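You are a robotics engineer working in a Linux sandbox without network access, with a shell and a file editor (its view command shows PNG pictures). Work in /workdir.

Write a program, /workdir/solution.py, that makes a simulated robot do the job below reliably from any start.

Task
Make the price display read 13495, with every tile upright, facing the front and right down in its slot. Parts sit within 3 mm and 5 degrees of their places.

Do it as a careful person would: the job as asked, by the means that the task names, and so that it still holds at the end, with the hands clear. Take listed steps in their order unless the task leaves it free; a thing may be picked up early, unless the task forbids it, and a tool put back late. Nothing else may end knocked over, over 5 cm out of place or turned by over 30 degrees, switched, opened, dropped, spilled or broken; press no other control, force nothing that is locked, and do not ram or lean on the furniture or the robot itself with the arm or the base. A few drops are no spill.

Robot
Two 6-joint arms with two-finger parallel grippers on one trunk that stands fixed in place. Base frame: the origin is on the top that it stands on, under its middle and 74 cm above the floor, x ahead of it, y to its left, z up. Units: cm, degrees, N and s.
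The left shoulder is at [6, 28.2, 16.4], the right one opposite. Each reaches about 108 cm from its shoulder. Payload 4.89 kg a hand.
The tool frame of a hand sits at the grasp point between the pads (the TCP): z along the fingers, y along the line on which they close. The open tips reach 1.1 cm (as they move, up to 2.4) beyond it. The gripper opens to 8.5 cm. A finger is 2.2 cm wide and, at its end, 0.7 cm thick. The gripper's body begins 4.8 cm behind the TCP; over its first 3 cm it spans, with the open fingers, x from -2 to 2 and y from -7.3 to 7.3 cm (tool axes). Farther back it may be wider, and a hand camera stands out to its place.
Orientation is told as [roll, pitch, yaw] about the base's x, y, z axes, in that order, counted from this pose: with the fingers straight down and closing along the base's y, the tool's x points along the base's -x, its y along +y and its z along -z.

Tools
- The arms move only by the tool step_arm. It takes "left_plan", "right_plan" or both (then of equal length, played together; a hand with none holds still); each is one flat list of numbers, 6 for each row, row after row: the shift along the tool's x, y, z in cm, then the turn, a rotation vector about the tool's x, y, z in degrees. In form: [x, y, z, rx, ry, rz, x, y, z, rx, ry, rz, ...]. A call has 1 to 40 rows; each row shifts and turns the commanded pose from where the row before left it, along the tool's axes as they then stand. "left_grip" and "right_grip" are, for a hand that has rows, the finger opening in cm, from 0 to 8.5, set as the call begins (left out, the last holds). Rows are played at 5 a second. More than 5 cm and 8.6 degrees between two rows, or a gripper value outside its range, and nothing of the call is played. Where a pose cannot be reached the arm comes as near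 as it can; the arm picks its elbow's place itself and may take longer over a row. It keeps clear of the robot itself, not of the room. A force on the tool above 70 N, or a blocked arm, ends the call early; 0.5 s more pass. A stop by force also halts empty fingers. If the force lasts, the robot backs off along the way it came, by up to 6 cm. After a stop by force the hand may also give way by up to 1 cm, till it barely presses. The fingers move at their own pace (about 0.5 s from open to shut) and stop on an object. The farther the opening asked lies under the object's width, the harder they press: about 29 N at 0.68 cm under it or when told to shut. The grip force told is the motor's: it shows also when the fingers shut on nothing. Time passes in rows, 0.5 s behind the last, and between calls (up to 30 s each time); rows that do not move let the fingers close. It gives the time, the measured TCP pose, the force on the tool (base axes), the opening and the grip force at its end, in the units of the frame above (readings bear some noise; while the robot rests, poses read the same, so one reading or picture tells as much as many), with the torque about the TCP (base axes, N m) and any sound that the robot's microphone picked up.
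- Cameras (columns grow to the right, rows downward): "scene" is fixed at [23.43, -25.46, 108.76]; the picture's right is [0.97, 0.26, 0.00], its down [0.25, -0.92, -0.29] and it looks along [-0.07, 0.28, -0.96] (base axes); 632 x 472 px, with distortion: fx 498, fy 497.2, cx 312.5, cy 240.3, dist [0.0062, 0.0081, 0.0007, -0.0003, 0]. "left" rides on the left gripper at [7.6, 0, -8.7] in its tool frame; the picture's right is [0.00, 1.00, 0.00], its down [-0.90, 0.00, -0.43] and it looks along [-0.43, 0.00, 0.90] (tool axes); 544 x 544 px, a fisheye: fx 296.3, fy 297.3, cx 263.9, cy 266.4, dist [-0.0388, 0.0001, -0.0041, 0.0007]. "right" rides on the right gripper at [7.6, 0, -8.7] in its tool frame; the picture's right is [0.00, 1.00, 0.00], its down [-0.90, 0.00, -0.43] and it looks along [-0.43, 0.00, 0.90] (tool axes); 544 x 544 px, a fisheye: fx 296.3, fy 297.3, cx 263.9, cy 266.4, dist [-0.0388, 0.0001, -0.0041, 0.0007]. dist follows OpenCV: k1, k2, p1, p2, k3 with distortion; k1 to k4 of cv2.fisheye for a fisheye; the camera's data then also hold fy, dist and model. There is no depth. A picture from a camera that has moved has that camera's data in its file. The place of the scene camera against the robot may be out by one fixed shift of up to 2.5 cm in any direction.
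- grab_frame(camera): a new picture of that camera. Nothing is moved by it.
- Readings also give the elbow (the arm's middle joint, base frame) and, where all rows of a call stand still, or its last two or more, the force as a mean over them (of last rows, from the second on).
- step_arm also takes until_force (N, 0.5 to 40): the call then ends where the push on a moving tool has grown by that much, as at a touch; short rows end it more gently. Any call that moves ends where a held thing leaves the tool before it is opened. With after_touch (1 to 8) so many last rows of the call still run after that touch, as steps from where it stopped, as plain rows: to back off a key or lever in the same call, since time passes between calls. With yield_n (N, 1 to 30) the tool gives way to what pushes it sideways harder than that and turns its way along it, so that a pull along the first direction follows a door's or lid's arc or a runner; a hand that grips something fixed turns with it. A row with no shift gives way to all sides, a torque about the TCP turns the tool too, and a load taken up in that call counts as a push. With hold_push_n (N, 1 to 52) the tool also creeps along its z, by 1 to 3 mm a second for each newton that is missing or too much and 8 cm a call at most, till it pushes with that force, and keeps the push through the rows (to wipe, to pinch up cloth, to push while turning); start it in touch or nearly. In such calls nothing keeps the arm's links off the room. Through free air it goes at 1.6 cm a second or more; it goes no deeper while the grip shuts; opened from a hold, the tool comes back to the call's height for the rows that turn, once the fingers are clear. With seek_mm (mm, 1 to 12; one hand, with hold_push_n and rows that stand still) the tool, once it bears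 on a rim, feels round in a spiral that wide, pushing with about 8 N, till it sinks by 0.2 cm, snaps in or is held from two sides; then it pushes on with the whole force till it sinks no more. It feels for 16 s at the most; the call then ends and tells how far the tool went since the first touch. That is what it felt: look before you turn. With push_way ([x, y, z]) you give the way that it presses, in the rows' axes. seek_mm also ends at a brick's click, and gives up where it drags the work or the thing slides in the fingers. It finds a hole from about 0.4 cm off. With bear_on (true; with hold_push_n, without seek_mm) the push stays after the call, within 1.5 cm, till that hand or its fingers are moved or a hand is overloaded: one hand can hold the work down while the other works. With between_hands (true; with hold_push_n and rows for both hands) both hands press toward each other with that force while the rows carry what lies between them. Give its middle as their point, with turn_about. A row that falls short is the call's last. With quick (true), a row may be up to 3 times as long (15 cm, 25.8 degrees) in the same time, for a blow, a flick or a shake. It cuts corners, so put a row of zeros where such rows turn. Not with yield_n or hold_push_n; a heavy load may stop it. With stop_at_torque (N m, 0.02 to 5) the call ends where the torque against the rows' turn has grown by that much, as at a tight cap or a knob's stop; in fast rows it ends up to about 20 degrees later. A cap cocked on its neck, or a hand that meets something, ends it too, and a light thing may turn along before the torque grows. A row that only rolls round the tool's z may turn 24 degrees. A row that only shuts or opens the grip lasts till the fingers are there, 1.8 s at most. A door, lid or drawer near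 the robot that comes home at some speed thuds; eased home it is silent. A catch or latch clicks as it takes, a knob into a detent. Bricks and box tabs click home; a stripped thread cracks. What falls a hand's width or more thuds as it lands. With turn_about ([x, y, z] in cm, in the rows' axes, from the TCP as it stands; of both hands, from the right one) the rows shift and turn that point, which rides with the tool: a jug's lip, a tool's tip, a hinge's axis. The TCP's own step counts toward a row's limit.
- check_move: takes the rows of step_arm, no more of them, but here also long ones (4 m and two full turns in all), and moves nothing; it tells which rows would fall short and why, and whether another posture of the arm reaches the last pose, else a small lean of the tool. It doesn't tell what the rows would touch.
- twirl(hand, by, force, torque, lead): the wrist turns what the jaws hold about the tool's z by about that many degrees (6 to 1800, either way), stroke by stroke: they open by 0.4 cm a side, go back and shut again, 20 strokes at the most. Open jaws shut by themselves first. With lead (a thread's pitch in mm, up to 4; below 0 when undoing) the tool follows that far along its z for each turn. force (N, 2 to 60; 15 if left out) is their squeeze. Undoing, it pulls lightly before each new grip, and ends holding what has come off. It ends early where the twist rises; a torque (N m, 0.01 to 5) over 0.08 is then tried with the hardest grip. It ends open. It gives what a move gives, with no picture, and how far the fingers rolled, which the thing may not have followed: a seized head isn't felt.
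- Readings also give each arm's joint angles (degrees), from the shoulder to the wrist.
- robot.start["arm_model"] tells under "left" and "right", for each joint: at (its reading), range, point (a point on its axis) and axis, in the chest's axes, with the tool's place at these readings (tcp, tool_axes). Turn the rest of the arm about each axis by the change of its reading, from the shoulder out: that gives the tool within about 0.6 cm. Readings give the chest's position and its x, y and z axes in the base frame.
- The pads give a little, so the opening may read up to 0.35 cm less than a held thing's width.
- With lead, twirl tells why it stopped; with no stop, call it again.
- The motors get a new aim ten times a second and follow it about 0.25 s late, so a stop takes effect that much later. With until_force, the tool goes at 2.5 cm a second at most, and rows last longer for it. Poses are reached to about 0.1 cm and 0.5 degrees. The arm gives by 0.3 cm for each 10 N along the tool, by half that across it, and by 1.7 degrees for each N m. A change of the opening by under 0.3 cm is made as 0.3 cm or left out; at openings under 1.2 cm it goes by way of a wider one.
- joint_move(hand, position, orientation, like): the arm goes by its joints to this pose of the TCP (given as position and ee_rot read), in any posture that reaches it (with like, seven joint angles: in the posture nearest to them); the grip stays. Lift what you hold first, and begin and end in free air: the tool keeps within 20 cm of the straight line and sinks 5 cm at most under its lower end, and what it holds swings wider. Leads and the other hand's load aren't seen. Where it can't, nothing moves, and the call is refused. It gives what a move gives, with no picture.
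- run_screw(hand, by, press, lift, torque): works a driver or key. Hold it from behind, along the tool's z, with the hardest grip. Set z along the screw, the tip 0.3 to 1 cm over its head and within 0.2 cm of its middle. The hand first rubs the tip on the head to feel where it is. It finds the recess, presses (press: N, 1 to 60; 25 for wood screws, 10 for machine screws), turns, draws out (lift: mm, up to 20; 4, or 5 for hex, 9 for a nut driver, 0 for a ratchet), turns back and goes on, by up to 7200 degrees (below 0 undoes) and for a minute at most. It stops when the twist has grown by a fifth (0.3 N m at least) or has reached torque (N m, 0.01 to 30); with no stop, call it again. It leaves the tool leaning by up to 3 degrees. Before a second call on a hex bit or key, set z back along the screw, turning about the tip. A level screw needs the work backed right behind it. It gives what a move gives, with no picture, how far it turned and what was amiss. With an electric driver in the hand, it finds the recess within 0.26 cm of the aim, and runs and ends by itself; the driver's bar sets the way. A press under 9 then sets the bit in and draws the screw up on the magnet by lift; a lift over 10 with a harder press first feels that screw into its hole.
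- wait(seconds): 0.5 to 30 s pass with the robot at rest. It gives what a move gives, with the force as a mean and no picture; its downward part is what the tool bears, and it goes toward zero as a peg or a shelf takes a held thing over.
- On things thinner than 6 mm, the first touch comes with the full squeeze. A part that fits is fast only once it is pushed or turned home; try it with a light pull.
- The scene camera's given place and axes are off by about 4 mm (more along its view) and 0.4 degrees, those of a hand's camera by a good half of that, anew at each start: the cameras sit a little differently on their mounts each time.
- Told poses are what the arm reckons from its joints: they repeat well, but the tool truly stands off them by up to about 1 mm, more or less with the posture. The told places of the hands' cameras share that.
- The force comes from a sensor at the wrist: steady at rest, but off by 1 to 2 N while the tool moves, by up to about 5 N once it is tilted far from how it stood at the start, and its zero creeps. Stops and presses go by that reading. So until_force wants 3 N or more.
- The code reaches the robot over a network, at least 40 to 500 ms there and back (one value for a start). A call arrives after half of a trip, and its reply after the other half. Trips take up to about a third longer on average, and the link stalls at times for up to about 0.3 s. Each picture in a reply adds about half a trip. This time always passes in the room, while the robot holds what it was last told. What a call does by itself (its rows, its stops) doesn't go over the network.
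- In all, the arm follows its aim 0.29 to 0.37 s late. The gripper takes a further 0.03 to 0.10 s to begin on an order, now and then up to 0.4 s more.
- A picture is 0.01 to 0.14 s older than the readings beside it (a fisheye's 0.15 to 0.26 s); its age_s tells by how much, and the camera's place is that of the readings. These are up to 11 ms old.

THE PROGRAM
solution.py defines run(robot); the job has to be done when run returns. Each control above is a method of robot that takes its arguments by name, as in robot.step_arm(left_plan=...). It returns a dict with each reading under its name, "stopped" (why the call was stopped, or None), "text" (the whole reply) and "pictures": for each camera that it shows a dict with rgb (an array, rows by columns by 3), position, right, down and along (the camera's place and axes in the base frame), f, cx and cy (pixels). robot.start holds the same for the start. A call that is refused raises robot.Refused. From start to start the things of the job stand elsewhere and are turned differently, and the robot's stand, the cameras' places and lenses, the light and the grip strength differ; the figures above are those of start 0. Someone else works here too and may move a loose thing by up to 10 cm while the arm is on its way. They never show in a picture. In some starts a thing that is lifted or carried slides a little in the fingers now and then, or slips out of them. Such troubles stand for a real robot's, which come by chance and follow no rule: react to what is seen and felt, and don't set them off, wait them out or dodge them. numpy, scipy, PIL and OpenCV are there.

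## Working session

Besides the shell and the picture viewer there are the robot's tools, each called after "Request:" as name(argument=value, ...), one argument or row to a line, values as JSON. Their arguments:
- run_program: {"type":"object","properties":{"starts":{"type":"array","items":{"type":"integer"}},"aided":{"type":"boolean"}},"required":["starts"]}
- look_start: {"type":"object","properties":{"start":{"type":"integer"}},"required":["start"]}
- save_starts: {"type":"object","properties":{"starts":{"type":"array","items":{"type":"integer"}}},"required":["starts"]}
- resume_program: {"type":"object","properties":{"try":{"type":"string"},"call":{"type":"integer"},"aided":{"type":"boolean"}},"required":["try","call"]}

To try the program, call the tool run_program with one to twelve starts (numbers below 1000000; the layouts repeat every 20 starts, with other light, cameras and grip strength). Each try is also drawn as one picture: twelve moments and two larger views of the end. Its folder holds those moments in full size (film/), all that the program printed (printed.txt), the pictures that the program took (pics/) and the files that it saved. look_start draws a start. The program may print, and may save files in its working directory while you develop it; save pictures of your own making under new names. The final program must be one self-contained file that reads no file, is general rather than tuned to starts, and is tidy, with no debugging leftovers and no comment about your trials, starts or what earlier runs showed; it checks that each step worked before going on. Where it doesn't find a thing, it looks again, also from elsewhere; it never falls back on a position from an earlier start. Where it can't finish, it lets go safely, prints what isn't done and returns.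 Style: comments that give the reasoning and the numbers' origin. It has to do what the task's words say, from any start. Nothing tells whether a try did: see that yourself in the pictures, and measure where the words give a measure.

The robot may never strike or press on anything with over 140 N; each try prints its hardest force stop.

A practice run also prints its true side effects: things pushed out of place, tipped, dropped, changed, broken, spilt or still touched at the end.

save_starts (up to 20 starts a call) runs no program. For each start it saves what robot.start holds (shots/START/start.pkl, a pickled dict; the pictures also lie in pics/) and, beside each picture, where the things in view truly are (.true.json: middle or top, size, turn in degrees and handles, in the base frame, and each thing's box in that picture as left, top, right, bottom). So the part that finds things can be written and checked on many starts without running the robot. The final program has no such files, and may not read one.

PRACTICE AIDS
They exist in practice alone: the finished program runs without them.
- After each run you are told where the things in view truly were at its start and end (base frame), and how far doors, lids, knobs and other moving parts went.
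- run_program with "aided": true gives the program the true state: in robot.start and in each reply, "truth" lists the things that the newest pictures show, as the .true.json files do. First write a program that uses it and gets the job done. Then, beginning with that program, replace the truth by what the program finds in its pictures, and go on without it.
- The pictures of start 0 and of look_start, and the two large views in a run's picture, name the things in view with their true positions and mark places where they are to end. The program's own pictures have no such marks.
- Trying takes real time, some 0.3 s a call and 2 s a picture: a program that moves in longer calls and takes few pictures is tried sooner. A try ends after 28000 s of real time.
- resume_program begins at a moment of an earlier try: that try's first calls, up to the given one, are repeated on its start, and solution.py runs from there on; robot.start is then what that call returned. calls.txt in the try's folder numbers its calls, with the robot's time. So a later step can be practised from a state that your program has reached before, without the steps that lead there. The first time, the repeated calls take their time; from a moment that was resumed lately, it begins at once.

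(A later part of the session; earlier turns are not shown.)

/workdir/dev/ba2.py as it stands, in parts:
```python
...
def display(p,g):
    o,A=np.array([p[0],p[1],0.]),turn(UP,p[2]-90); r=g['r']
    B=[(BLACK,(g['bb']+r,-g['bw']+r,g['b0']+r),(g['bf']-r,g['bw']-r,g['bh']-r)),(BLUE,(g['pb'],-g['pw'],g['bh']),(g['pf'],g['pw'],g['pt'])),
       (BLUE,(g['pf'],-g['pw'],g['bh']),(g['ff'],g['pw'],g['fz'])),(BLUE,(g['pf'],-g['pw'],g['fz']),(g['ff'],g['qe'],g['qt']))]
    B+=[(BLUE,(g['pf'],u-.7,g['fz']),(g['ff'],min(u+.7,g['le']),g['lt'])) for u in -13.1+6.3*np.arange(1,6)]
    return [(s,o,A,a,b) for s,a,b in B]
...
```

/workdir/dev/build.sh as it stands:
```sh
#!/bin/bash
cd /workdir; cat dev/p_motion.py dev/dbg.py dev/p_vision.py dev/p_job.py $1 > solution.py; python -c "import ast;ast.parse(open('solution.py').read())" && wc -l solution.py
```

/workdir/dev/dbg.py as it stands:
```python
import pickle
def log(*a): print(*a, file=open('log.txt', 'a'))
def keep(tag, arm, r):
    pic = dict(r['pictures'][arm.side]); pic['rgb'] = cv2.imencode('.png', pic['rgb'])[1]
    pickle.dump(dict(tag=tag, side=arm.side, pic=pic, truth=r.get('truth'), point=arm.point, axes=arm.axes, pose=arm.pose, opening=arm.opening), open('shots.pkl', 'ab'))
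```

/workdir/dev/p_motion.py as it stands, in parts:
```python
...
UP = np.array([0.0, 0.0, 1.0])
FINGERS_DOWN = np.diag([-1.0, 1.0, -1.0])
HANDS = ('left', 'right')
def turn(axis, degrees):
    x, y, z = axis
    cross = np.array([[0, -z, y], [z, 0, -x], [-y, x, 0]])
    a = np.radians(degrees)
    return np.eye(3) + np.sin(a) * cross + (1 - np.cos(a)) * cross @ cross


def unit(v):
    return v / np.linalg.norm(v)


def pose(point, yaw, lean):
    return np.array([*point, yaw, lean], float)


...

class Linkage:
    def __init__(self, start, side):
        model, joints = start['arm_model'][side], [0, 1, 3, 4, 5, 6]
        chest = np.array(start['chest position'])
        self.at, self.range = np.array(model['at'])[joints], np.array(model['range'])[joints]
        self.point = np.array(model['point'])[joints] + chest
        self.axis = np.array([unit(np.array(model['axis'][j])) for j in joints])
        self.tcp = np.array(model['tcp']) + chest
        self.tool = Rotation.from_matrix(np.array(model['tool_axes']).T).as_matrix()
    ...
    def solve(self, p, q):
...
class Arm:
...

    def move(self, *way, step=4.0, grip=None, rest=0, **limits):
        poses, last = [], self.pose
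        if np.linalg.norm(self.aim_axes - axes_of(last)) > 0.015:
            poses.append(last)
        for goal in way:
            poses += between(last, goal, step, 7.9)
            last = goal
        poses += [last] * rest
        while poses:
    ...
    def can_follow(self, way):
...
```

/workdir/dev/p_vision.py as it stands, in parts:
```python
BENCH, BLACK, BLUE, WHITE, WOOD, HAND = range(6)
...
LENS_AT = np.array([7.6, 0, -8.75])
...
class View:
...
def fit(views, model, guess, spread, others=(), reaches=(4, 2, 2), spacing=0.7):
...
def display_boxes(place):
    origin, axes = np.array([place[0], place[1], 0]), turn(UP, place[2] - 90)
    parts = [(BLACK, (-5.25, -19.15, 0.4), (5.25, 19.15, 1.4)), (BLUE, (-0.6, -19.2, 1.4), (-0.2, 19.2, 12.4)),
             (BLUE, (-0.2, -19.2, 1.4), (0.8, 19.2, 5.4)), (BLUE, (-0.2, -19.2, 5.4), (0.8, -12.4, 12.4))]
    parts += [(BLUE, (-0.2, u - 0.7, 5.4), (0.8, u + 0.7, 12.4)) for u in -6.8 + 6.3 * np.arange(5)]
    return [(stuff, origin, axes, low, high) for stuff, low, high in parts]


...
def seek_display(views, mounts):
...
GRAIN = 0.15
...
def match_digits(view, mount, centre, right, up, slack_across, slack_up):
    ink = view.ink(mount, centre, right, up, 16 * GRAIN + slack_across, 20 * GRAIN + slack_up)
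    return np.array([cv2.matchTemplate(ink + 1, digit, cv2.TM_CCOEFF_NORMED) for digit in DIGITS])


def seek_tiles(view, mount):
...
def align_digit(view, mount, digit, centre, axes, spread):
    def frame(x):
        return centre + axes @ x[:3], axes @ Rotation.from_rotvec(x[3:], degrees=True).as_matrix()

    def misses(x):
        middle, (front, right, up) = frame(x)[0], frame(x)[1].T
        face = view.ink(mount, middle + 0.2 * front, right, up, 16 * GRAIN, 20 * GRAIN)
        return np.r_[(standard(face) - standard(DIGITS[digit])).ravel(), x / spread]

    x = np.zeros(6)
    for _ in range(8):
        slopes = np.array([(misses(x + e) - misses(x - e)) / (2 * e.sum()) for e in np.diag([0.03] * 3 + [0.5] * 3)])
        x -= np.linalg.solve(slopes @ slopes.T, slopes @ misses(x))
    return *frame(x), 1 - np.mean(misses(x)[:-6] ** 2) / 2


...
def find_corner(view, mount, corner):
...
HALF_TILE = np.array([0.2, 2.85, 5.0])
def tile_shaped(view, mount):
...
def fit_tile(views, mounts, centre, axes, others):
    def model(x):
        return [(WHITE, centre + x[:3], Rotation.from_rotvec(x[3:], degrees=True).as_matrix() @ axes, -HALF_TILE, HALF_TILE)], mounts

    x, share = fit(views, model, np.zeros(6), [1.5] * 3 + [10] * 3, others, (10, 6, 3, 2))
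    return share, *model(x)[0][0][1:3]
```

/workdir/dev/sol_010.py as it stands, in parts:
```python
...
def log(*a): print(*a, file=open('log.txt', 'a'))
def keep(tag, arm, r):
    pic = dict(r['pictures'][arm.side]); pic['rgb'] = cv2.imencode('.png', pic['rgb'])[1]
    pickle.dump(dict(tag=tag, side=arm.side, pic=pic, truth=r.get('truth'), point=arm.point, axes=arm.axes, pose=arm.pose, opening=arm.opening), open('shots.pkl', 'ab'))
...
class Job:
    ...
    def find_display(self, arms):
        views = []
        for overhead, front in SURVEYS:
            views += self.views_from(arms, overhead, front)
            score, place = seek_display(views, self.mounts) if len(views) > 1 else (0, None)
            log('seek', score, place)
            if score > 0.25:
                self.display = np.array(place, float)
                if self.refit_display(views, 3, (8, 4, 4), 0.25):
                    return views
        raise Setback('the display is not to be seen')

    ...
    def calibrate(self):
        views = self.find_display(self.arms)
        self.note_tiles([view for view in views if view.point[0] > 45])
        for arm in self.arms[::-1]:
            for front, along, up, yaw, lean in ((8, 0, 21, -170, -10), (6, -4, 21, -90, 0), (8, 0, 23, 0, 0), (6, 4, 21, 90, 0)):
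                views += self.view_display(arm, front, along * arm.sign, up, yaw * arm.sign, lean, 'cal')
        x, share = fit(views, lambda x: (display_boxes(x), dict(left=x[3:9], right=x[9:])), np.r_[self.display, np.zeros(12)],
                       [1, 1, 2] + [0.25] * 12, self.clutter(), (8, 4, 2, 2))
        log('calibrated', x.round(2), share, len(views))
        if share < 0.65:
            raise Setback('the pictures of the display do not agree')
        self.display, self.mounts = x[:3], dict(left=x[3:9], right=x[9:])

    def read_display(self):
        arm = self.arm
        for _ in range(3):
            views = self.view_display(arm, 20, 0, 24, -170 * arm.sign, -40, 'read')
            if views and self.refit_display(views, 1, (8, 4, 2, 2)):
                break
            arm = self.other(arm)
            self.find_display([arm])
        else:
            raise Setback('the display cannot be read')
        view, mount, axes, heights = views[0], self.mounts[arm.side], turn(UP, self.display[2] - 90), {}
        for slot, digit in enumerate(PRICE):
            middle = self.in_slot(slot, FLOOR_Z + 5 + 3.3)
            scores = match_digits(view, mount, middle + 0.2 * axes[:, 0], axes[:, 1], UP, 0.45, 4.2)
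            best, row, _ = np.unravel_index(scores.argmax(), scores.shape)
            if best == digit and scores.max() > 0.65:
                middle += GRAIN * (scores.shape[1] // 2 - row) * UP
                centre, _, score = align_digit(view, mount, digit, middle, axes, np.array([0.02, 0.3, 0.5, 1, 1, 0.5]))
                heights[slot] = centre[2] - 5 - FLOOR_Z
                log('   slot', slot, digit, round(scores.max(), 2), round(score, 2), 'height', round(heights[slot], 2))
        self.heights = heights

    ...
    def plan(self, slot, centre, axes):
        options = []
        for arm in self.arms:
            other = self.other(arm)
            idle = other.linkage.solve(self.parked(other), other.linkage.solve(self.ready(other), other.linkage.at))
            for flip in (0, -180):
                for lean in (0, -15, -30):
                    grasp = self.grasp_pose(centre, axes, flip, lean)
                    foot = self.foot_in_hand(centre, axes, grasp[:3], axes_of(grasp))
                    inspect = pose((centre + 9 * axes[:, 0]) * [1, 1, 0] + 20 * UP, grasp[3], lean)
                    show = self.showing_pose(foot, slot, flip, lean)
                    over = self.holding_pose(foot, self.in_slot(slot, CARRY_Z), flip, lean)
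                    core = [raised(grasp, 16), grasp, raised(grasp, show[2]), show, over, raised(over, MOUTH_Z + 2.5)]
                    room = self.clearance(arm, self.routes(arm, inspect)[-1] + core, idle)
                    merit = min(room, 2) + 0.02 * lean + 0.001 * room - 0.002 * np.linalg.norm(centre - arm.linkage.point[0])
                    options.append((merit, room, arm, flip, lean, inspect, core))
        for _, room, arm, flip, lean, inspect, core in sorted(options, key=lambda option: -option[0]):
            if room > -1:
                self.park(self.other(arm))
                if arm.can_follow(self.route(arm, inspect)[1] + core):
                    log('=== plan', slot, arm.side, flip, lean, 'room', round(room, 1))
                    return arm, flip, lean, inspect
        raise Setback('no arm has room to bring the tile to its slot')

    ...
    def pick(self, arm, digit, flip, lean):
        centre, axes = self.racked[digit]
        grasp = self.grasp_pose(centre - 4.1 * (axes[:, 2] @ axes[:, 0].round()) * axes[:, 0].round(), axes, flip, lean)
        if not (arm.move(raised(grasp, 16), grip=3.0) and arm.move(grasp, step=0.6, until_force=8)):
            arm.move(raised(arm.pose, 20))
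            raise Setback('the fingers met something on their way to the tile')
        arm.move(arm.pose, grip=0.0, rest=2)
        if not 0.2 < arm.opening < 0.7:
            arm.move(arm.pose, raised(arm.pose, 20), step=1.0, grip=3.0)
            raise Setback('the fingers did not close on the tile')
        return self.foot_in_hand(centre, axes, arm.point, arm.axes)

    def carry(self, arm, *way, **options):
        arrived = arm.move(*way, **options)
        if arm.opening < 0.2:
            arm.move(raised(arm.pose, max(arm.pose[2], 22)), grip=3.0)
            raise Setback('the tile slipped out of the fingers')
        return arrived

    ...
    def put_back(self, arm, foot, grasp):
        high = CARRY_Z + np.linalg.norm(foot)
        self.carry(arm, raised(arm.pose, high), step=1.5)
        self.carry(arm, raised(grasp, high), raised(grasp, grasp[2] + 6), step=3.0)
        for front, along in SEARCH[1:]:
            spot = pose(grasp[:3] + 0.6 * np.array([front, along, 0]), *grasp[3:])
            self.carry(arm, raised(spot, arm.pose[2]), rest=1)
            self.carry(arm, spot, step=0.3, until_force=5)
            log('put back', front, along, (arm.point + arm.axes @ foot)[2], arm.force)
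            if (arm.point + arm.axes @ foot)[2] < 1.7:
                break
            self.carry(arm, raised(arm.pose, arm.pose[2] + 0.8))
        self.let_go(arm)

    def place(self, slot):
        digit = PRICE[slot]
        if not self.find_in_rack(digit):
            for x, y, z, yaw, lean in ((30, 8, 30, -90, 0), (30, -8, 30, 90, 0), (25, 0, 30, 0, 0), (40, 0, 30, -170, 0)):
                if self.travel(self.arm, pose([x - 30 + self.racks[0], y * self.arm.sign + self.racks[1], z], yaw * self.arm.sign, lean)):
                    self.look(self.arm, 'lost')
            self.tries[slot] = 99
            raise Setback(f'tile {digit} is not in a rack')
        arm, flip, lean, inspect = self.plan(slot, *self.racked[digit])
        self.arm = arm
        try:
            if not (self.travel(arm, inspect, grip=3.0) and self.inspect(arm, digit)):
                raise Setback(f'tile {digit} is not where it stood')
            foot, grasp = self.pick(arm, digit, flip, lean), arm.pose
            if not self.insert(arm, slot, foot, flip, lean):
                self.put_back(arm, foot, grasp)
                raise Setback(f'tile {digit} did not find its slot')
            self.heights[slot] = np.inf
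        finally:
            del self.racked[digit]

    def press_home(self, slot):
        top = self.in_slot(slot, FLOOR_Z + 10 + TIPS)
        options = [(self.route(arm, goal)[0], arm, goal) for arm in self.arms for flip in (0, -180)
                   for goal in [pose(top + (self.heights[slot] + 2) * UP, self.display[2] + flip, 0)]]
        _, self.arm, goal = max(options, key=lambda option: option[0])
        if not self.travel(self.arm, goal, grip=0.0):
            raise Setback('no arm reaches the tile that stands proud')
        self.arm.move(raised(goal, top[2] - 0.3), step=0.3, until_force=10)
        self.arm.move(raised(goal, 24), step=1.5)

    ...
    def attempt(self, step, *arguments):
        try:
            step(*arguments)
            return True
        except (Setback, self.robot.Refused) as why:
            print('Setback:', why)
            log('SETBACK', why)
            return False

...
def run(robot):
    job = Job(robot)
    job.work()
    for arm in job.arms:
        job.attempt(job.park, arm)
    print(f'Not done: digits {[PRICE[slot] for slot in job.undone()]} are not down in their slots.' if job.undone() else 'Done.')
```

```bash
cd /workdir/dev; cp p_job.py p_job_v2.py; python - <<'E'
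m=open('p_motion.py').read()
a=m.index("def pose("); b=m.index("class Linkage")
m=m[:a]+'''def pose(point, yaw, lean, roll=0):
    return np.array([*point, yaw, lean, roll], float)


def axes_of(p):
    return turn(UP, p[3]) @ turn([1, 0, 0], p[5]) @ turn([0, 1, 0], p[4]) @ FINGERS_DOWN


def raised(p, z):
    return pose([p[0], p[1], z], *p[3:])


def advanced(p, distance):
    return pose(p[:3] + distance * axes_of(p)[:, 2], *p[3:])


def frame(point, axes):
    return np.r_[np.c_[axes, point], [[0, 0, 0, 1]]]


def between(a, b, step, degrees):
    d = b - a
    angle = np.sqrt(d[3:] @ d[3:] + 2 * abs(d[3] * d[4]) * np.sin(np.radians(max(abs(a[5]), abs(b[5])))))
    count = max(1, int(np.ceil(max(np.linalg.norm(d[:3]) / step, angle / degrees))))
    return [a + d * (k + 1) / count for k in range(count)]


'''+m[b:]
m=m.replace('''    def move(self, *way''','''    def pose_at(self, tool):
        yaw, roll, lean = Rotation.from_matrix(tool[:3, :3] @ FINGERS_DOWN).as_euler('ZXY', degrees=True)
        return pose(tool[:3, 3], (yaw + 180 + 20 * self.sign) % 360 - 180 - 20 * self.sign, lean, roll)

    def move(self, *way''')
open('p_motion.py','w').write(m)

v=open('p_vision.py').read()
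v=v.replace("    def frame(x):\n        return centre + axes @ x[:3]","    def moved(x):\n        return centre + axes @ x[:3]").replace("middle, (front, right, up) = frame(x)[0], frame(x)[1].T","middle, (front, right, up) = moved(x)[0], moved(x)[1].T").replace("return *frame(x), 1","return *moved(x), 1")
v+='''

ALIKE = [frame([0, 0, 0], np.diag(signs)) for signs in ([1, 1, 1], [1, -1, -1], [-1, 1, -1], [-1, -1, 1])]


def read_tile(views, mounts, tile):
    best = (0, None, tile)
    for view in views:
        for turned in tile @ ALIKE:
            front, right, up, centre = turned[:3].T
            if unit(view.eye(mounts[view.side]) - centre) @ front > 0.3:
                scores = match_digits(view, mounts[view.side], centre + 0.2 * front, right, up, 0.9, 0.9).max((1, 2))
                best = max(best, (scores.max(), scores.argmax(), turned), key=lambda sight: sight[0])
    log('read tile', round(best[0], 2), best[1])
    return best[1:] if best[0] > 0.7 else (None, tile)
'''
open('p_vision.py','w').write(v)
E
cat > p_job.py <<'E'
PRICE = (1, 3, 4, 9, 5)
RACKED_Z, FLOOR_Z, MOUTH_Z, CARRY_Z = 5.8, 5.0, 12.4, 18.0
TIPS, BITE = 2.4, 3.3
SURVEYS = [((34, 8, 42, -90, 0), (52, 14, 32, -168, -25)), ((38, 14, 48, -70, 0), (58, 6, 40, -172, -20)),
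           ((30, 4, 44, -110, 0), (48, 10, 34, -168, -20))]
SEARCH = [(0, 0), (0, 0), (0, -0.2), (0, 0.2), (0.2, 0), (-0.2, 0), (0, -0.4), (0, 0.4), (0.2, -0.25), (-0.2, 0.25), (0.2, 0.25), (-0.2, -0.25)]
HOLDS = [(flip, lean) for lean in (0, -15, -30) for flip in (0, -180)]


class Setback(Exception):
    pass


def box_gap(points, origin, axes, low, high):
    local = (points - origin) @ axes
    return np.linalg.norm(np.maximum(np.maximum(low - local, local - high), 0), axis=-1)


def tips_height(lean):
    return TIPS * np.cos(np.radians(lean)) + 1.1 * abs(np.sin(np.radians(lean)))


def top_grasp(centre, axes, flip, lean):
    yaw = np.degrees(np.arctan2(axes[1, 1], axes[0, 1])) + flip
    toward_camera = -turn(UP, yaw)[:, 0]
    lean += np.degrees(np.arcsin(axes[:, 2] @ toward_camera))
    pads = centre + (5 - BITE) * (axes[:, 2] @ toward_camera * toward_camera + UP)
    return pose(pads + tips_height(lean) * UP - 2.0 * np.sin(np.radians(lean)) * toward_camera, yaw, lean)


def top_frame(flip, lean):
    grasp = top_grasp(np.zeros(3), np.eye(3), flip, lean)
    return frame(grasp[:3], axes_of(grasp))


def foot_of(held):
    return (held @ [0, 0, -5, 1])[:3] * [1, 0, 1]


def tip_reach(opening):
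    return TIPS - 1.3 * (opening / 8.5) ** 2.7


def hand_balls(opening):
    balls = [(0, y, -6.3, 2.0) for y in (-2, 0, 2)] + [(0, 0, z, 4.2) for z in range(-11, -30, -3)]
    balls += [(7.6, 0, -9.7, 2.8), (5, 0, -11.5, 2.8)]
    for back in (0.35, 0.9, 1.6, 2.4, 3.3, 4.3, 5.4, 6.6):
        radius = 0.3 + 0.19 * back
        balls += [(x * max(1.1 - radius, 0.4), y * (opening / 2 + radius), tip_reach(opening) - back, radius)
                  for x in (-1, 0, 1) for y in (-1, 1)]
    return np.array(balls)


def loose_grasps():
    """(merit, tool in the tile's frame, width between the pads)"""
    grasps = [(1 + 0.005 * lean, top_frame(flip, lean), 0.4) for flip, lean in HOLDS]
    grasps.append((0.3, frame([0, 0.85 + TIPS, 0], np.array([[0, 0, 1], [-1, 0, 0], [0, -1, 0]]).T), 0.4))
    for slant in range(-60, 61, 15):
        axes = turn([0, 1, 0], slant) @ np.array([[0, 0, 1], [0, 1, 0], [-1, 0, 0]]).T
        for along in (-3, -1.5, 0, 1.5, 3):
            for depth in (0.1, 0.7):
                tips = np.array([1.1 * abs(np.sin(np.radians(slant))) - depth, 0, along])
                grasps.append((0.3 * depth - 0.006 * abs(slant) - 0.04 * abs(along), frame(tips - tip_reach(5.7) * axes[:, 2], axes), 5.7))
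    return [(merit, turned @ tool, width) for merit, tool, width in grasps for turned in ALIKE]


class Job:
    def __init__(self, robot):
        self.robot = robot
        self.arms = [Arm(robot, side) for side in HANDS]
        self.arm = self.arms[0]
        self.mounts = {side: np.zeros(6) for side in HANDS}
        self.display = None
        self.homes = {}
        self.racked = {}
        self.lost_at = {}
        self.heights = {}

    def other(self, arm):
        return self.arms[arm is self.arms[0]]

    def display_axes(self):
        return turn(UP, self.display[2] - 90)

    def on_display(self, front, along, up):
        return np.array([*self.display[:2], 0]) + self.display_axes() @ [front, along, up]

    def in_slot(self, slot, z, front=0.0, along=0.0):
        return self.on_display(0.2 + front, -9.95 + 6.3 * slot + along, z)

    def racks(self):
        homes = np.array(list(self.homes.values()))
        return homes[:, 0].mean(), (homes[:, 1].min() + homes[:, 1].max()) / 2

    def standing(self):
        return [*self.racked.values(), *((self.in_slot(slot, FLOOR_Z + 5), self.display_axes()) for slot in self.heights)]

    def scenery(self, margin=0.0):
        boxes = [(WOOD, np.array([self.racks()[0], home[1], 0]), np.eye(3), np.array([-2.25, -5.3, 0]) - margin, np.array([2.25, 5.3, 2.65]) + margin)
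                 for home in self.homes.values()]
        return boxes + [(WHITE, centre, axes, -HALF_TILE - margin, HALF_TILE + margin) for centre, axes in self.standing()]

    def clutter(self):
        return [(HAND, *box[1:]) for box in self.scenery(0.5)]

    # ---- moving about

    def ready(self, arm):
        return pose([54, 22 * arm.sign, 48], 0, 0)

    def parked(self, arm):
        return pose([56, 24.5 * arm.sign, 70], 0, -70)

    def parked_joints(self, arm):
        return arm.linkage.solve(self.parked(arm), arm.linkage.solve(self.ready(arm), arm.linkage.at))

    def clearance(self, arm, way, idle_joints=None):
        body, idle = arm.linkage, self.other(arm).linkage
        idle_balls = idle.balls(self.parked_joints(self.other(arm)) if idle_joints is None else idle_joints)
        hand, shoulder = body.link >= 4, body.link <= 1
        joints, last, least = arm.joints, arm.pose, np.inf
        for goal in way:
            for p in between(last, goal, 8, 30):
                joints = body.solve(p, joints)
                if joints is None:
                    return -np.inf, None
                balls = body.balls(joints)
                gaps = [cdist(balls[hand], balls[shoulder]) - body.radius[hand, None] - body.radius[shoulder] - 4.0,
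                        cdist(balls, idle_balls) - body.radius[:, None] - idle.radius - 4.5,
                        np.linalg.norm(balls[:, :2] - [-3, 0], axis=1) - body.radius - 5.0]
                if self.display is not None:
                    gap = box_gap(balls, self.on_display(0, 0, 0), self.display_axes(), [-0.8, -19.2, 0], [0.8, 19.2, 15])
                    gaps.append((gap - body.radius - 1.0)[body.link < 5])
                if len(self.homes) > 4:
                    x, y = self.racks()
                    gaps += [balls[:, 0] - body.radius - (x - 63.5), (y + 70 - balls[:, 1] - body.radius)[body.link > 1]]
                least = min(least, *(gap.min() for gap in gaps))
            last = goal
        return least, joints

    def routes(self, arm, goal):
        start = [self.ready(arm)] if arm.pose[2] > 55 else []
        here, hub = (start or [arm.pose])[0], [54, 14 * arm.sign, 36]
        return [start + way for way in ([goal], [raised(here, max(here[2], 32)), raised(goal, max(goal[2], 32)), goal],
                                        [pose(hub, here[3], 0), pose(hub, goal[3], 0), goal])]

    def route(self, arm, goal, *onward, idle_joints=None):
        best = (-np.inf, None, [goal])
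        for way in self.routes(arm, goal):
            best = max(best, (*self.clearance(arm, [*way, *onward], idle_joints), way), key=lambda rated: rated[0])
            if best[0] > 1.5:
                break
        return best

    def park(self, arm):
        if arm.pose[2] < 55:
            arm.move(*self.route(arm, self.ready(arm), idle_joints=self.other(arm).joints)[2], self.parked(arm))

    def travel(self, arm, goal, least=-1, **options):
        room, _, way = self.route(arm, goal)
        log('travel', arm.side, goal.round(1), 'room', round(room, 1), len(way))
        if room < least:
            return False
        self.park(self.other(arm))
        self.arm = arm
        return arm.move(*way, rest=2, **options)

    # ---- seeing

    def look(self, arm, tag):
        reply = self.robot.grab_frame(camera=arm.side)
        keep(tag, arm, reply)
        return View(arm.side, reply['pictures'][arm.side], arm.point, arm.axes, arm.opening)

    def views_from(self, arms, *places):
        return [self.look(arm, 'survey') for arm in arms for x, y, z, yaw, lean in places
                if self.travel(arm, pose([x, y * arm.sign, z], yaw * arm.sign, lean))]

    def refit_display(self, views, spread=0.5, reaches=(5, 2, 2), least=0.45):
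        place, share = fit(views, lambda x: (display_boxes(x), self.mounts), self.display, [spread, spread, 2 * spread],
                           self.clutter(), reaches)
        log('refit', (place - self.display).round(2), place.round(2), 'share', round(share, 2))
        if share > least:
            self.display = place
        return share > least

    def note_tiles(self, views):
        sights = [sight for view in views if view.point[0] > 45 for sight in seek_tiles(view, self.mounts[view.side])]
        found = {}
        for _, digit, centre in sorted(sights, key=lambda sight: -sight[0]):
            if digit not in found and all(np.linalg.norm(centre - known) > 4 for known in found.values()):
                found[int(digit)] = centre
        log('tiles', {d: c.round(1).tolist() for d, c in found.items()})
        self.homes.update(found)
        self.racked.update({digit: (centre, np.eye(3)) for digit, centre in found.items()})

    def find_display(self, arms):
        views = []
        for overhead, front in SURVEYS:
            views += self.views_from(arms, overhead, front)
            if not self.homes:
                self.note_tiles(views)
            score, place = seek_display(views, self.mounts) if len(views) > 1 else (0, None)
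            log('seek', score, place)
            if score > 0.25:
                self.display = np.array(place, float)
                if self.refit_display(views, 3, (8, 4, 4), 0.25):
                    return views
        raise Setback('the display is not to be seen')

    def view_display(self, arm, front, along, up, yaw, lean, tag):
        for further in (0, 4, 8, 14):
            goal = pose(self.on_display(front + further, along, up + further / 2), np.clip(self.display[2] - 90 + yaw, -172, 172), lean)
            if self.travel(arm, goal, least=0.5):
                return [self.look(arm, tag)]
        return []

    def calibrate(self):
        survey, close = self.find_display(self.arms), []
        for arm in self.arms[::-1]:
            for front, along, up, yaw, lean in ((8, 0, 21, -170, -10), (6, -4, 21, -90, 0), (8, 0, 23, 0, 0), (6, 4, 21, 90, 0)):
                close += self.view_display(arm, front, along * arm.sign, up, yaw * arm.sign, lean, 'cal')
        x, share = fit(survey + close, lambda x: (display_boxes(x), dict(left=x[3:9], right=x[9:])), np.r_[self.display, np.zeros(12)],
                       [1, 1, 2] + [0.25] * 12, self.clutter(), (8, 4, 2, 2))
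        log('calibrated', x.round(2), share, len(survey + close))
        if share < 0.65:
            raise Setback('the pictures of the display do not agree')
        self.display, self.mounts = x[:3], dict(left=x[3:9], right=x[9:])
        self.note_tiles(survey)

    def read_display(self):
        arm = self.arm
        for _ in range(3):
            views = self.view_display(arm, 20, 0, 24, -170 * arm.sign, -40, 'read')
            if views and self.refit_display(views, 1, (8, 4, 2, 2)):
                break
            arm = self.other(arm)
            self.find_display([arm])
        else:
            raise Setback('the display cannot be read')
        view, mount, axes, heights = views[0], self.mounts[arm.side], self.display_axes(), {}
        for slot, digit in enumerate(PRICE):
            middle = self.in_slot(slot, FLOOR_Z + 5 + 3.3)
            scores = match_digits(view, mount, middle + 0.2 * axes[:, 0], axes[:, 1], UP, 0.45, 4.2)
            best, row, _ = np.unravel_index(scores.argmax(), scores.shape)
            if best == digit and scores.max() > 0.65:
                middle += GRAIN * (scores.shape[1] // 2 - row) * UP
                centre, _, score = align_digit(view, mount, digit, middle, axes, np.array([0.02, 0.3, 0.5, 1, 1, 0.5]))
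                heights[slot] = centre[2] - 5 - FLOOR_Z
                log('   slot', slot, digit, round(scores.max(), 2), round(score, 2), 'height', round(heights[slot], 2))
        self.heights = heights

    # ---- from the rack to the slot

    def holding_pose(self, foot, place, flip, lean):
        p = pose(place, self.display[2] + flip, lean)
        return pose(place - axes_of(p) @ foot, *p[3:])

    def showing_pose(self, foot, slot, flip, lean):
        p = self.holding_pose(foot, self.in_slot(slot, CARRY_Z, 2.8), flip, lean)
        along = self.display_axes()[:, 1]
        eye, corner = p[:3] + axes_of(p) @ LENS_AT, self.lower_corner(foot, p[:3], axes_of(p))
        behind = (eye + (corner - eye) * (eye[2] - 1.4) / (eye[2] - corner[2]) - self.on_display(0, 0, 0)) @ along
        return pose(p[:3] + (np.clip(behind, -13, 13) - behind) * along, *p[3:])

    def lower_corner(self, foot, point, tool):
        return point + tool @ foot + 2.85 * unit(tool[:, 0] * [1, 1, 0])

    def delivery(self, slot, flip, lean):
        foot = foot_of(np.linalg.inv(top_frame(flip, lean)))
        over = self.holding_pose(foot, self.in_slot(slot, CARRY_Z), flip, lean)
        return [self.showing_pose(foot, slot, flip, lean), over, raised(over, MOUTH_Z + 2.5)]

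    def plan(self, slot, centre, axes):
        options = []
        for arm in self.arms:
            for flip, lean in HOLDS:
                grasp, delivery = top_grasp(centre, axes, flip, lean), self.delivery(slot, flip, lean)
                inspect = pose((centre + 9 * axes[:, 0]) * [1, 1, 0] + 20 * UP, grasp[3], lean)
                core = [raised(grasp, 16), grasp, raised(grasp, delivery[0][2]), *delivery]
                room = self.clearance(arm, self.routes(arm, inspect)[-1] + core)[0]
                merit = min(room, 2) + 0.02 * lean + 0.001 * room - 0.002 * np.linalg.norm(centre - arm.linkage.point[0])
                options.append((merit, room, arm, flip, lean, inspect, core))
        for _, room, arm, flip, lean, inspect, core in sorted(options, key=lambda option: -option[0]):
            if room > -1:
                self.park(self.other(arm))
                if arm.can_follow(self.route(arm, inspect)[2] + core):
                    log('=== plan', slot, arm.side, flip, lean, 'room', round(room, 1))
                    return arm, flip, lean, inspect
        raise Setback('no arm has room to bring the tile to its slot')

    def inspect(self, arm, digit, centre, axes):
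        view, mount = self.look(arm, 'inspect'), self.mounts[arm.side]
        front, right = unit(axes[:, 0] * [1, 1, 0]), unit(axes[:, 1] * [1, 1, 0])
        scores = match_digits(view, mount, centre, right, UP, 1.8, 3.6)
        best, row, column = np.unravel_index(scores.argmax(), scores.shape)
        eye = view.eye(mount)
        ray = centre + GRAIN * ((column - scores.shape[2] // 2) * right + (scores.shape[1] // 2 - row) * UP) - eye
        centre = eye + ray * (RACKED_Z - eye[2]) / ray[2] - 0.2 * front
        centre, axes, score = align_digit(view, mount, digit, centre, np.c_[front, right, UP], np.array([1, 1, 0.02, 2, 1.5, 1]))
        log('inspect', digit, best, round(scores.max(), 2), round(score, 2), centre.round(2), Rotation.from_matrix(axes).as_rotvec(degrees=True).round(1))
        if best != digit or score < 0.85:
            del self.racked[digit]
            self.lost_at.setdefault(digit, self.homes[digit])
            raise Setback(f'tile {digit} does not stand in its rack')
        return centre, axes

    def close_on(self, arm, width, retreat):
        arm.move(arm.pose, grip=max(width - 1, 0.0), rest=2)
        if abs(arm.opening - width) > 0.2 + 0.03 * width:
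            arm.move(arm.pose, arm.pose, retreat, step=1.0, grip=width + 1.6)
            raise Setback('the fingers did not close on the tile')

    def carry(self, arm, *way, **options):
        arrived = arm.move(*way, **options)
        if arm.opening < self.width - 0.2 - 0.05 * self.width:
            self.lost_at[self.digit] = arm.point
            arm.move(raised(arm.pose, max(arm.pose[2], 22)), grip=3.0)
            raise Setback('the tile slipped out of the fingers')
        return arrived

    def take_from_rack(self, slot):
        digit = PRICE[slot]
        arm, flip, lean, inspect = self.plan(slot, *self.racked[digit])
        if not self.travel(arm, inspect, grip=3.0):
            raise Setback('the arm did not get to the rack')
        centre, axes = self.inspect(arm, digit, *self.racked[digit])
        self.homes[digit] = centre - 4.1 * axes[0, 2] * np.array([1, 0, 0])
        if abs(axes[1, 2]) < np.radians(1.5):
            axes = turn(UP, np.degrees(np.arctan2(-axes[0, 1], axes[1, 1])))
        grasp = top_grasp(self.homes[digit], axes, flip, lean)
        if not (arm.move(raised(grasp, 16)) and arm.move(grasp, step=0.6, until_force=8)):
            arm.move(raised(arm.pose, 20))
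            raise Setback('the fingers met something on their way to the tile')
        self.close_on(arm, 0.4, raised(grasp, 20))
        self.width = 0.4
        foot = foot_of(np.linalg.inv(frame(arm.point, arm.axes)) @ frame(centre, axes))
        self.carry(arm, raised(arm.pose, arm.pose[2] + 2.5), step=1.0)
        return arm, foot, flip, lean

    def sight_foot(self, arm, slot, foot, flip, lean, felt):
        show = self.showing_pose(foot, slot, flip, lean)
        self.carry(arm, raised(arm.pose, max(show[2], arm.pose[2])), show, step=3.0, rest=2)
        view, mount = self.look(arm, 'front'), self.mounts[arm.side]
        corner = self.lower_corner(foot, arm.point, arm.axes)
        drop = find_corner(view, mount, corner) or 0
        log('drop', drop)
        ray = corner - drop * UP - view.eye(mount)
        foot += drop * arm.axes.T @ (ray / ray[2] * felt - UP)
        return view

    def insert(self, slot, arm, foot, flip, lean):
        def above(z):
            return self.holding_pose(foot, self.in_slot(slot, z, *offset), flip, lean)

        for attempt, offset in enumerate(SEARCH):
            if attempt < 2:
                view = self.sight_foot(arm, slot, foot, flip, lean, felt=attempt > 0)
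                self.racked.pop(PRICE[slot], None)
                if not self.refit_display([view]):
                    return False
                self.carry(arm, above(CARRY_Z), above(16.5), step=2.0)
            if self.carry(arm, above(MOUTH_Z + 1.2), step=0.5, rest=2, until_force=5):
                if not self.refit_display([view, self.look(arm, 'hover')]):
                    return False
                self.carry(arm, above(MOUTH_Z + 0.8), rest=1)
                if self.carry(arm, above(MOUTH_Z - 1.4), step=0.2, until_force=5):
                    self.carry(arm, raised(arm.pose, MOUTH_Z + 0.25 + tips_height(lean)), step=0.4, until_force=7)
                    log('lowered', 'foot z', (arm.point + arm.axes @ foot)[2].round(2), arm.force)
                    self.let_go(arm)
                    return True
            self.carry(arm, arm.pose, rest=2)
            error = (arm.point + arm.axes @ foot)[2] - MOUTH_Z
            log('BLOCKED', slot, offset, 'error', round(error, 2), arm.force)
            foot -= error * arm.axes.T @ UP
            self.carry(arm, raised(arm.pose, arm.pose[2] + 1.2))
        return False

    def let_go(self, arm):
        arm.move(arm.pose, grip=self.width + 1.6, rest=2)
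        arm.move(raised(arm.pose, 22), step=1.5)

    def put_back(self, digit, arm, foot, flip, lean):
        def above(z):
            return pose([*self.homes[digit][:2] + 0.5 * np.array(offset), z] - axes_of(level) @ foot, *level[3:])

        level = pose([0, 0, 0], 90 + flip, lean)
        for attempt, offset in enumerate(SEARCH[1:]):
            if attempt == 0:
                self.carry(arm, raised(arm.pose, above(CARRY_Z)[2]), above(CARRY_Z), above(12), step=3.0)
            self.carry(arm, above(3.8), step=0.5, rest=1, until_force=5)
            self.carry(arm, above(1.0), step=0.2, until_force=5)
            log('put back', offset, (arm.point + arm.axes @ foot)[2], arm.force)
            if (arm.point + arm.axes @ foot)[2] < 1.7:
                break
            self.carry(arm, raised(arm.pose, arm.pose[2] + 1))
        self.let_go(arm)
        self.racked[digit] = self.homes[digit], np.eye(3)

    # ---- a tile that has fallen

    def seek_loose(self, digit):
        (x, middle), spot = self.racks(), self.lost_at[digit]
        known, others, views, guesses = self.standing(), self.scenery() + display_boxes(self.display), [], []
        for centre in ([x - 3, spot[1]], [x + 4, spot[1]], [x - 3, middle + 20], [x - 3, middle - 20]):
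            for heading, back, lean in ((-90, 8, 0), (0, 4, 0), (90, 8, 0), (165, 10, -10)):
                place = [*centre, 28] - back * turn(UP, heading)[:, 0]
                for arm in (self.arm, self.other(self.arm)):
                    if self.travel(arm, pose(place, heading if heading < 100 else -heading * arm.sign, lean), least=0.5, grip=8.5):
                        views.append(self.look(arm, 'lost'))
                        guesses += tile_shaped(views[-1], self.mounts[arm.side])
                        break
            fits, tried = [], list(known)
            for guess in guesses:
                if not any(same_place(guess, other, 1.0) for other in tried):
                    tried.append(guess)
                    fits.append(fit_tile(views, self.mounts, *guess, others))
            fits.sort(key=lambda found: -found[0])
            log('loose', len(guesses), len(fits), [(round(f[0], 2), f[1].round(2).tolist()) for f in fits[:4]])
            for share, *place in fits:
                if share > 0.55 and not any(same_place(place, other, 2.0) for other in known):
                    read, tile = read_tile(views, self.mounts, frame(*place))
                    if read in (digit, None):
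                        log('found', read, tile[:3].T.round(2).tolist())
                        return tile, read is not None
        raise Setback(f'tile {digit} is not to be seen')

    def hand_gap(self, tool, width):
        gaps = []
        for opening, backs in ((width, (0,)), (width + 1.2, (0, 1.5, 3.5, 6, 9))):
            balls = hand_balls(opening)
            points = np.array([(balls[:, :3] - back * UP) @ tool[:3, :3].T + tool[:3, 3] for back in backs])
            gaps.append((points[..., 2] - balls[:, 3]).min() + 0.3)
            gaps += [(box_gap(points, *box[1:]) - balls[:, 3]).min() for box in self.obstacles]
        return min(gaps)

    def best_holds(self, arm, slot):
        rated = []
        for flip, lean in HOLDS:
            delivery = self.delivery(slot, flip, lean)
            rated.append((self.clearance(arm, self.routes(arm, delivery[0])[-1] + delivery)[0], flip, lean))
        return [(flip, lean) for room, flip, lean in rated if room > 0]

    def plan_pickup(self, slot, tile):
        self.obstacles = self.scenery() + display_boxes(self.display)
        holds, options = {arm: self.best_holds(arm, slot) for arm in self.arms}, []
        for merit, tool, width in loose_grasps():
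            tool = tile @ tool
            if tool[2, 2] < -0.57:
                gap = self.hand_gap(tool, width)
                if gap > 0.1:
                    options.append((merit + min(gap, 0.6) - 0.3 * tool[2, 2], gap, tool, width))
        log('pickup options', len(options), {arm.side: h for arm, h in holds.items()})
        for _, gap, tool, width in sorted(options, key=lambda option: -option[0]):
            for arm in sorted(self.arms, key=lambda arm: -arm.sign * tile[1, 3]):
                grasp = arm.pose_at(tool)
                way = [raised(advanced(grasp, -9), 24), advanced(grasp, -9), grasp, raised(grasp, 26)]
                if holds[self.other(arm)] and self.route(arm, *way)[0] > 0:
                    self.park(self.other(arm))
                    if arm.can_follow(self.route(arm, *way)[2] + way):
                        log('=== pickup', arm.side, grasp.round(1), width, 'gap', round(gap, 2), (np.linalg.inv(tile) @ tool)[:3].T.round(2).tolist())
                        return arm, way, width, holds
        raise Setback('the fingers have no room to take the fallen tile')

    def meet(self, arm, held, visit):
        guest, relative = self.other(arm), held @ visit
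        self.park(guest)
        down, across = UP + relative[:3, 2] - [0.05, 0, 0], UP - relative[:3, 2]
        for swing in (0, 25, -25, 50, -50):
            axes = Rotation.align_vectors([turn(UP, swing) @ [0, -arm.sign, 0], -UP], [unit(across), unit(down)], [100, 1])[0].as_matrix()
            for ahead in (6, 14):
                tool = frame([self.racks()[0] + ahead, 0, 28] - axes @ held[:3, 3], axes)
                room, joints, way = self.route(arm, arm.pose_at(tool))
                goal = guest.pose_at(tool @ relative)
                guest_room, _, guest_way = self.route(guest, advanced(goal, -8), idle_joints=joints) if room > 0 else (room, None, None)
                log('meet', swing, ahead, round(room, 1), round(guest_room, 1), way[-1].round(), goal.round())
                if guest_room > 0 and arm.can_follow(way) and self.carry(arm, *way, step=3.0, rest=2):
                    if guest.can_follow(guest_way + [goal]) and guest.move(*guest_way, grip=3.0):
                        return goal
                    self.park(guest)
        return None

    def turn_right_way(self, arm, held, digit):
        guest = self.other(arm)
        visit = frame([6, 0, 9], np.array([[1, 0, 0], [0, -1, 0], [0, 0, -1]]).T)
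        for turned in sorted(ALIKE, key=lambda turned: -(held @ turned)[2, 0] + 0.1 * (held @ turned)[2, 2]):
            goal = self.meet(arm, held, turned @ visit)
            if goal is not None and guest.move(goal, rest=2):
                tool = frame(arm.point, arm.axes)
                read, tile = read_tile([self.look(guest, 'turn')], self.mounts, tool @ held)
                guest.move(advanced(goal, -8))
                if read == digit:
                    return np.linalg.inv(tool) @ tile
        raise Setback('the digit on the fallen tile cannot be read')

    def hand_over(self, arm, held, holds):
        guest = self.other(arm)
        for flip, lean in holds:
            goal = self.meet(arm, held, top_frame(flip, lean))
            if goal is not None:
                guest.move(advanced(goal, -4.5))
                self.carry(arm, arm.pose)
                if not guest.move(goal, step=0.5, until_force=6):
                    guest.move(advanced(goal, -8))
                    continue
                self.close_on(guest, 0.4, advanced(goal, -8))
                self.look(guest, 'over'); self.look(arm, 'over')  #dbg
                foot = foot_of(np.linalg.inv(frame(guest.point, guest.axes)) @ frame(arm.point, arm.axes) @ held)
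                arm.move(arm.pose, grip=self.width + 1.6, rest=2)
                arm.move(advanced(arm.pose, -10), step=2.0)
                self.width, self.arm = 0.4, guest
                self.park(arm)
                self.carry(guest, *self.route(guest, self.showing_pose(foot, PRICE.index(self.digit), flip, lean))[2], step=3.0)
                return guest, foot, flip, lean
        raise Setback('the hands cannot pass the tile on')

    def take_fallen(self, slot):
        digit = PRICE[slot]
        tile, read = self.seek_loose(digit)
        arm, (high, near, grasp, lifted), width, holds = self.plan_pickup(slot, tile)
        if not (self.travel(arm, high, grip=width + 1.2) and arm.move(near, advanced(grasp, -5), step=2.0)):
            raise Setback('the arm did not get to the fallen tile')
        if not arm.move(advanced(grasp, 0.8 if width > 1 else 0), step=0.3, until_force=4):
            arm.move(advanced(arm.pose, -0.4), rest=1)
        log('depth', ((arm.point - grasp[:3]) @ arm.axes[:, 2]).round(2))
        self.close_on(arm, width, near)
        self.look(arm, 'gripped')  #dbg
        self.width, grasp = width, arm.pose
        held = np.linalg.inv(frame(arm.point, axes_of(grasp))) @ tile
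        held[1, 3] = 0
        self.carry(arm, raised(grasp, grasp[2] + 2.5), step=0.6)
        self.carry(arm, raised(grasp, lifted[2]), step=2.0)
        try:
            if not read:
                held = self.turn_right_way(arm, held, digit)
            for flip, lean in holds[arm]:
                if np.allclose(held[:3, :3] @ top_frame(flip, lean)[:3, :3], np.eye(3), atol=0.05):
                    self.park(self.other(arm))
                    self.carry(arm, *self.route(arm, self.showing_pose(foot_of(held), slot, flip, lean))[2], step=3.0)
                    return arm, foot_of(held), flip, lean
            return self.hand_over(arm, held, holds[self.other(arm)])
        except Setback:
            if self.arm is arm and abs(arm.opening - width) < 0.5 and self.travel(arm, raised(grasp, lifted[2])):
                arm.move(grasp, step=0.5, until_force=5)
                self.let_go(arm)
            raise

    # ---- the whole job

    def place(self, slot):
        digit = self.digit = PRICE[slot]
        for _, front in SURVEYS:
            if digit not in self.homes:
                self.note_tiles(self.views_from(self.arms, front))
        if digit not in self.homes:
            raise Setback(f'tile {digit} is not to be seen')
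        taken = self.take_from_rack(slot) if digit in self.racked else self.take_fallen(slot)
        if not self.insert(slot, *taken):
            self.put_back(digit, *taken)
            raise Setback(f'tile {digit} did not find its slot')
        self.lost_at[digit] = self.in_slot(slot, 0)
        self.heights[slot] = np.inf

    def press_home(self, slot):
        top = self.in_slot(slot, FLOOR_Z + 10 + TIPS)
        options = [(self.route(arm, goal)[0], arm, goal) for arm in self.arms for flip in (0, -180)
                   for goal in [pose(top + (self.heights[slot] + 2) * UP, self.display[2] + flip, 0)]]
        _, arm, goal = max(options, key=lambda option: option[0])
        if not self.travel(arm, goal, grip=0.0):
            raise Setback('no arm reaches the tile that stands proud')
        arm.move(raised(goal, top[2] - 0.3), step=0.3, until_force=10)
        arm.move(raised(goal, 24), step=1.5)

    def undone(self):
        return [slot for slot in range(len(PRICE)) if self.heights.get(slot, np.inf) > 0.2]

    def attempt(self, step, *arguments):
        try:
            step(*arguments)
            return True
        except (Setback, self.robot.Refused) as why:
            print('Setback:', why)
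            log('SETBACK', why)
            return False

    def work(self):
        for arm in sorted(self.arms, key=lambda arm: arm.point[1] * arm.sign):
            arm.move(self.ready(arm), self.parked(arm))
        if not any(self.attempt(self.calibrate) for _ in range(3)):
            return
        tries = [0] * len(PRICE)
        while self.attempt(self.read_display):
            open_slots = [slot for slot in self.undone() if tries[slot] < 8]
            if not open_slots:
                return
            slot = min(open_slots, key=lambda slot: tries[slot] // 4)
            tries[slot] += 1
            self.attempt(self.press_home if slot in self.heights else self.place, slot)


def run(robot):
    job = Job(robot)
    job.work()
    for arm in job.arms:
        job.attempt(job.park, arm)
    print(f'Not done: digits {[PRICE[slot] for slot in job.undone()]} are not down in their slots.' if job.undone() else 'Done.')
E
cat >> p_vision.py <<'E'


def same_place(a, b, reach):
    return np.linalg.norm(a[0] - b[0]) < reach and np.abs(np.sum(a[1] * b[1], 0)).min() > 0.96
E
cat > e_hook.py <<'E'

_sight = Job.sight_foot
def _dropping(self, arm, slot, foot, flip, lean, felt):
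    if not hasattr(self, 'dropped'):
        self.dropped, self.rng = set(), np.random.default_rng(int(abs(self.robot.start['left_position'][0]) * 100) + SEED)
    if slot not in self.dropped and slot in SLOTS:
        self.dropped.add(slot)
        show = self.showing_pose(foot, slot, flip, lean); top = raised(arm.pose, show[2])
        way = between(arm.pose, top, 3, 8) + between(top, show, 3, 8)
        k = self.rng.integers(2, len(way) - 1)
        self.carry(arm, *way[:k], step=3.1)
        arm.move(*way[k:k + 3], step=3.1, grip=1.0, rest=1)
        log('DROP', PRICE[slot], arm.point, k, len(way))
        self.carry(arm, arm.pose, grip=0.0, rest=2)
    return _sight(self, arm, slot, foot, flip, lean, felt)
Job.sight_foot = _dropping
SEED, SLOTS = 0, (0, 1, 2, 3, 4)
E
cd ..; dev/build.sh dev/e_hook.py
```

```text
1096 solution.py
```

Request:
run_program(
  starts=[7,18],
  aided=true,
)

```text
start 7: the program ran to its end; ended at 2064 s after 757 calls; force stops 0; side effects: none; picture: runs/012_start7/film.png
truly, at the start (base frame, cm): price display middle [23.8, 1.9, 6.2], turned 76.0 degrees; digit one tile middle [38.8, 9.7, 5.8], turned 90.0 degrees; digit three tile middle [39.2, 32.2, 5.8], turned 90.0 degrees; digit four tile middle [39.2, -17.3, 5.8], turned 90.0 degrees; digit nine tile middle [39.2, -32.3, 5.8], turned 90.0 degrees; digit five tile middle [38.8, 24.7, 5.8], turned 90.0 degrees; digit seven tile middle [38.8, -9.7, 5.8], turned 90.0 degrees; digit two tile middle [39.2, -24.8, 5.8], turned 90.0 degrees; digit eight tile middle [38.8, 17.2, 5.8], turned 90.0 degrees
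truly, at the end (base frame, cm): price display middle [23.8, 1.9, 6.2], turned 76.0 degrees; digit one tile middle [37.6, 2.1, 0.2], turned 85.0 degrees; digit three tile middle [37.3, 14.2, 4.7], turned 90.0 degrees; digit four tile middle [31.5, -10.7, 0.2], turned 84.0 degrees; digit nine tile middle [50.3, -43.3, 0.2], turned -127.0 degrees; digit five tile middle [31.1, 11.0, 1.6], turned 171.0 degrees
Setback: the tile slipped out of the fingers
Setback: tile 1 does not stand in its rack
Setback: the fingers did not close on the tile
Setback: the fingers did not close on the tile
Setback: the tile slipped out of the fingers
Setback: tile 3 does not stand in its rack
Setback: the fingers did not close on the tile
Setback: the fingers did not close on the tile
Setback: the tile slipped out of the fingers
Setback: tile 4 does not stand in its rack
Setback: the fingers did not close on the tile
Setback: the fingers did not close on the tile
Setback: the tile slipped out of the fingers
Setback: tile 9 does not stand in its rack
Setback: the fingers did not close on the tile
Setback: the fingers did not close on the tile
Setback: the tile slipped out of the fingers
Setback: tile 5 does not stand in its rack
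Setback: the fingers did not close on the tile
Setback: the fingers did not close on the tile
Setback: the fingers did not close on the tile
Setback: the digit on the fallen tile cannot be read
Setback: the digit on the fallen tile cannot be read
Setback: the digit on the fallen tile cannot be read
Setback: the fingers did not close on the tile
Setback: the fingers did not close on the tile
Setback: the fingers did not close on the tile
Setback: the fingers did not close on the tile
Setback: the fingers did not close on the tile
Setback: the fingers did not close on the tile
Setback: the digit on the fallen tile cannot be read
Setback: the fingers did not close on the tile
Setback: the fingers did not close on the tile
Setback: the fingers did not close on the tile
Setback: the fingers did not close on the tile
Setback: the fingers did not close on the tile
Setback: the fingers did not close on the tile
Setback: the fingers did not close on the tile
Setback: the fingers did not close on the tile
Setback: the fingers did not close on the tile
Not done: digits [1, 3, 4, 9, 5] are not down in their slots.

start 18: the program ran to its end; ended at 1334 s after 451 calls; force stops 0; side effects: none; picture: runs/012_start18/film.png
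truly, at the start (base frame, cm): price display middle [28.0, 5.6, 6.2], turned 80.0 degrees; digit one tile middle [43.8, 14.7, 5.8], turned 90.0 degrees; digit three tile middle [44.2, 37.2, 5.8], turned 90.0 degrees; digit four tile middle [44.2, -12.3, 5.8], turned 90.0 degrees; digit nine tile middle [44.2, -27.3, 5.8], turned 90.0 degrees; digit five tile middle [43.8, 29.7, 5.8], turned 90.0 degrees; digit eight tile middle [43.8, 22.2, 5.8], turned 90.0 degrees; digit two tile middle [44.2, -19.8, 5.8], turned 90.0 degrees; digit seven tile middle [43.8, -4.7, 5.8], turned 90.0 degrees
truly, at the end (base frame, cm): price display middle [28.0, 5.6, 6.2], turned 80.0 degrees; digit one tile middle [26.5, -4.3, 10.0], turned 80.0 degrees; digit three tile middle [37.7, 18.2, 1.1], turned 176.0 degrees; digit four tile middle [28.7, 8.2, 10.0], turned 80.0 degrees; digit nine tile middle [29.8, 14.4, 10.0], turned 80.0 degrees; digit five tile middle [36.4, 27.8, 0.2], turned 96.0 degrees
Setback: the tile slipped out of the fingers
Setback: tile 1 does not stand in its rack
Setback: the fingers did not close on the tile
Setback: the tile slipped out of the fingers
Setback: tile 3 does not stand in its rack
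Setback: the fingers have no room to take the fallen tile
Setback: the fingers did not close on the tile
Setback: the tile slipped out of the fingers
Setback: tile 4 does not stand in its rack
Setback: the fingers did not close on the tile
Setback: the fingers did not close on the tile
Setback: the tile slipped out of the fingers
Setback: the tile slipped out of the fingers
Setback: tile 5 does not stand in its rack
Setback: the fingers did not close on the tile
Setback: the fingers did not close on the tile
Setback: the fingers have no room to take the fallen tile
Setback: the fingers have no room to take the fallen tile
Setback: the fingers have no room to take the fallen tile
Setback: the fingers have no room to take the fallen tile
Setback: the fingers did not close on the tile
Setback: the fingers did not close on the tile
Setback: the fingers did not close on the tile
Setback: the fingers did not close on the tile
Not done: digits [3, 5] are not down in their slots.
```

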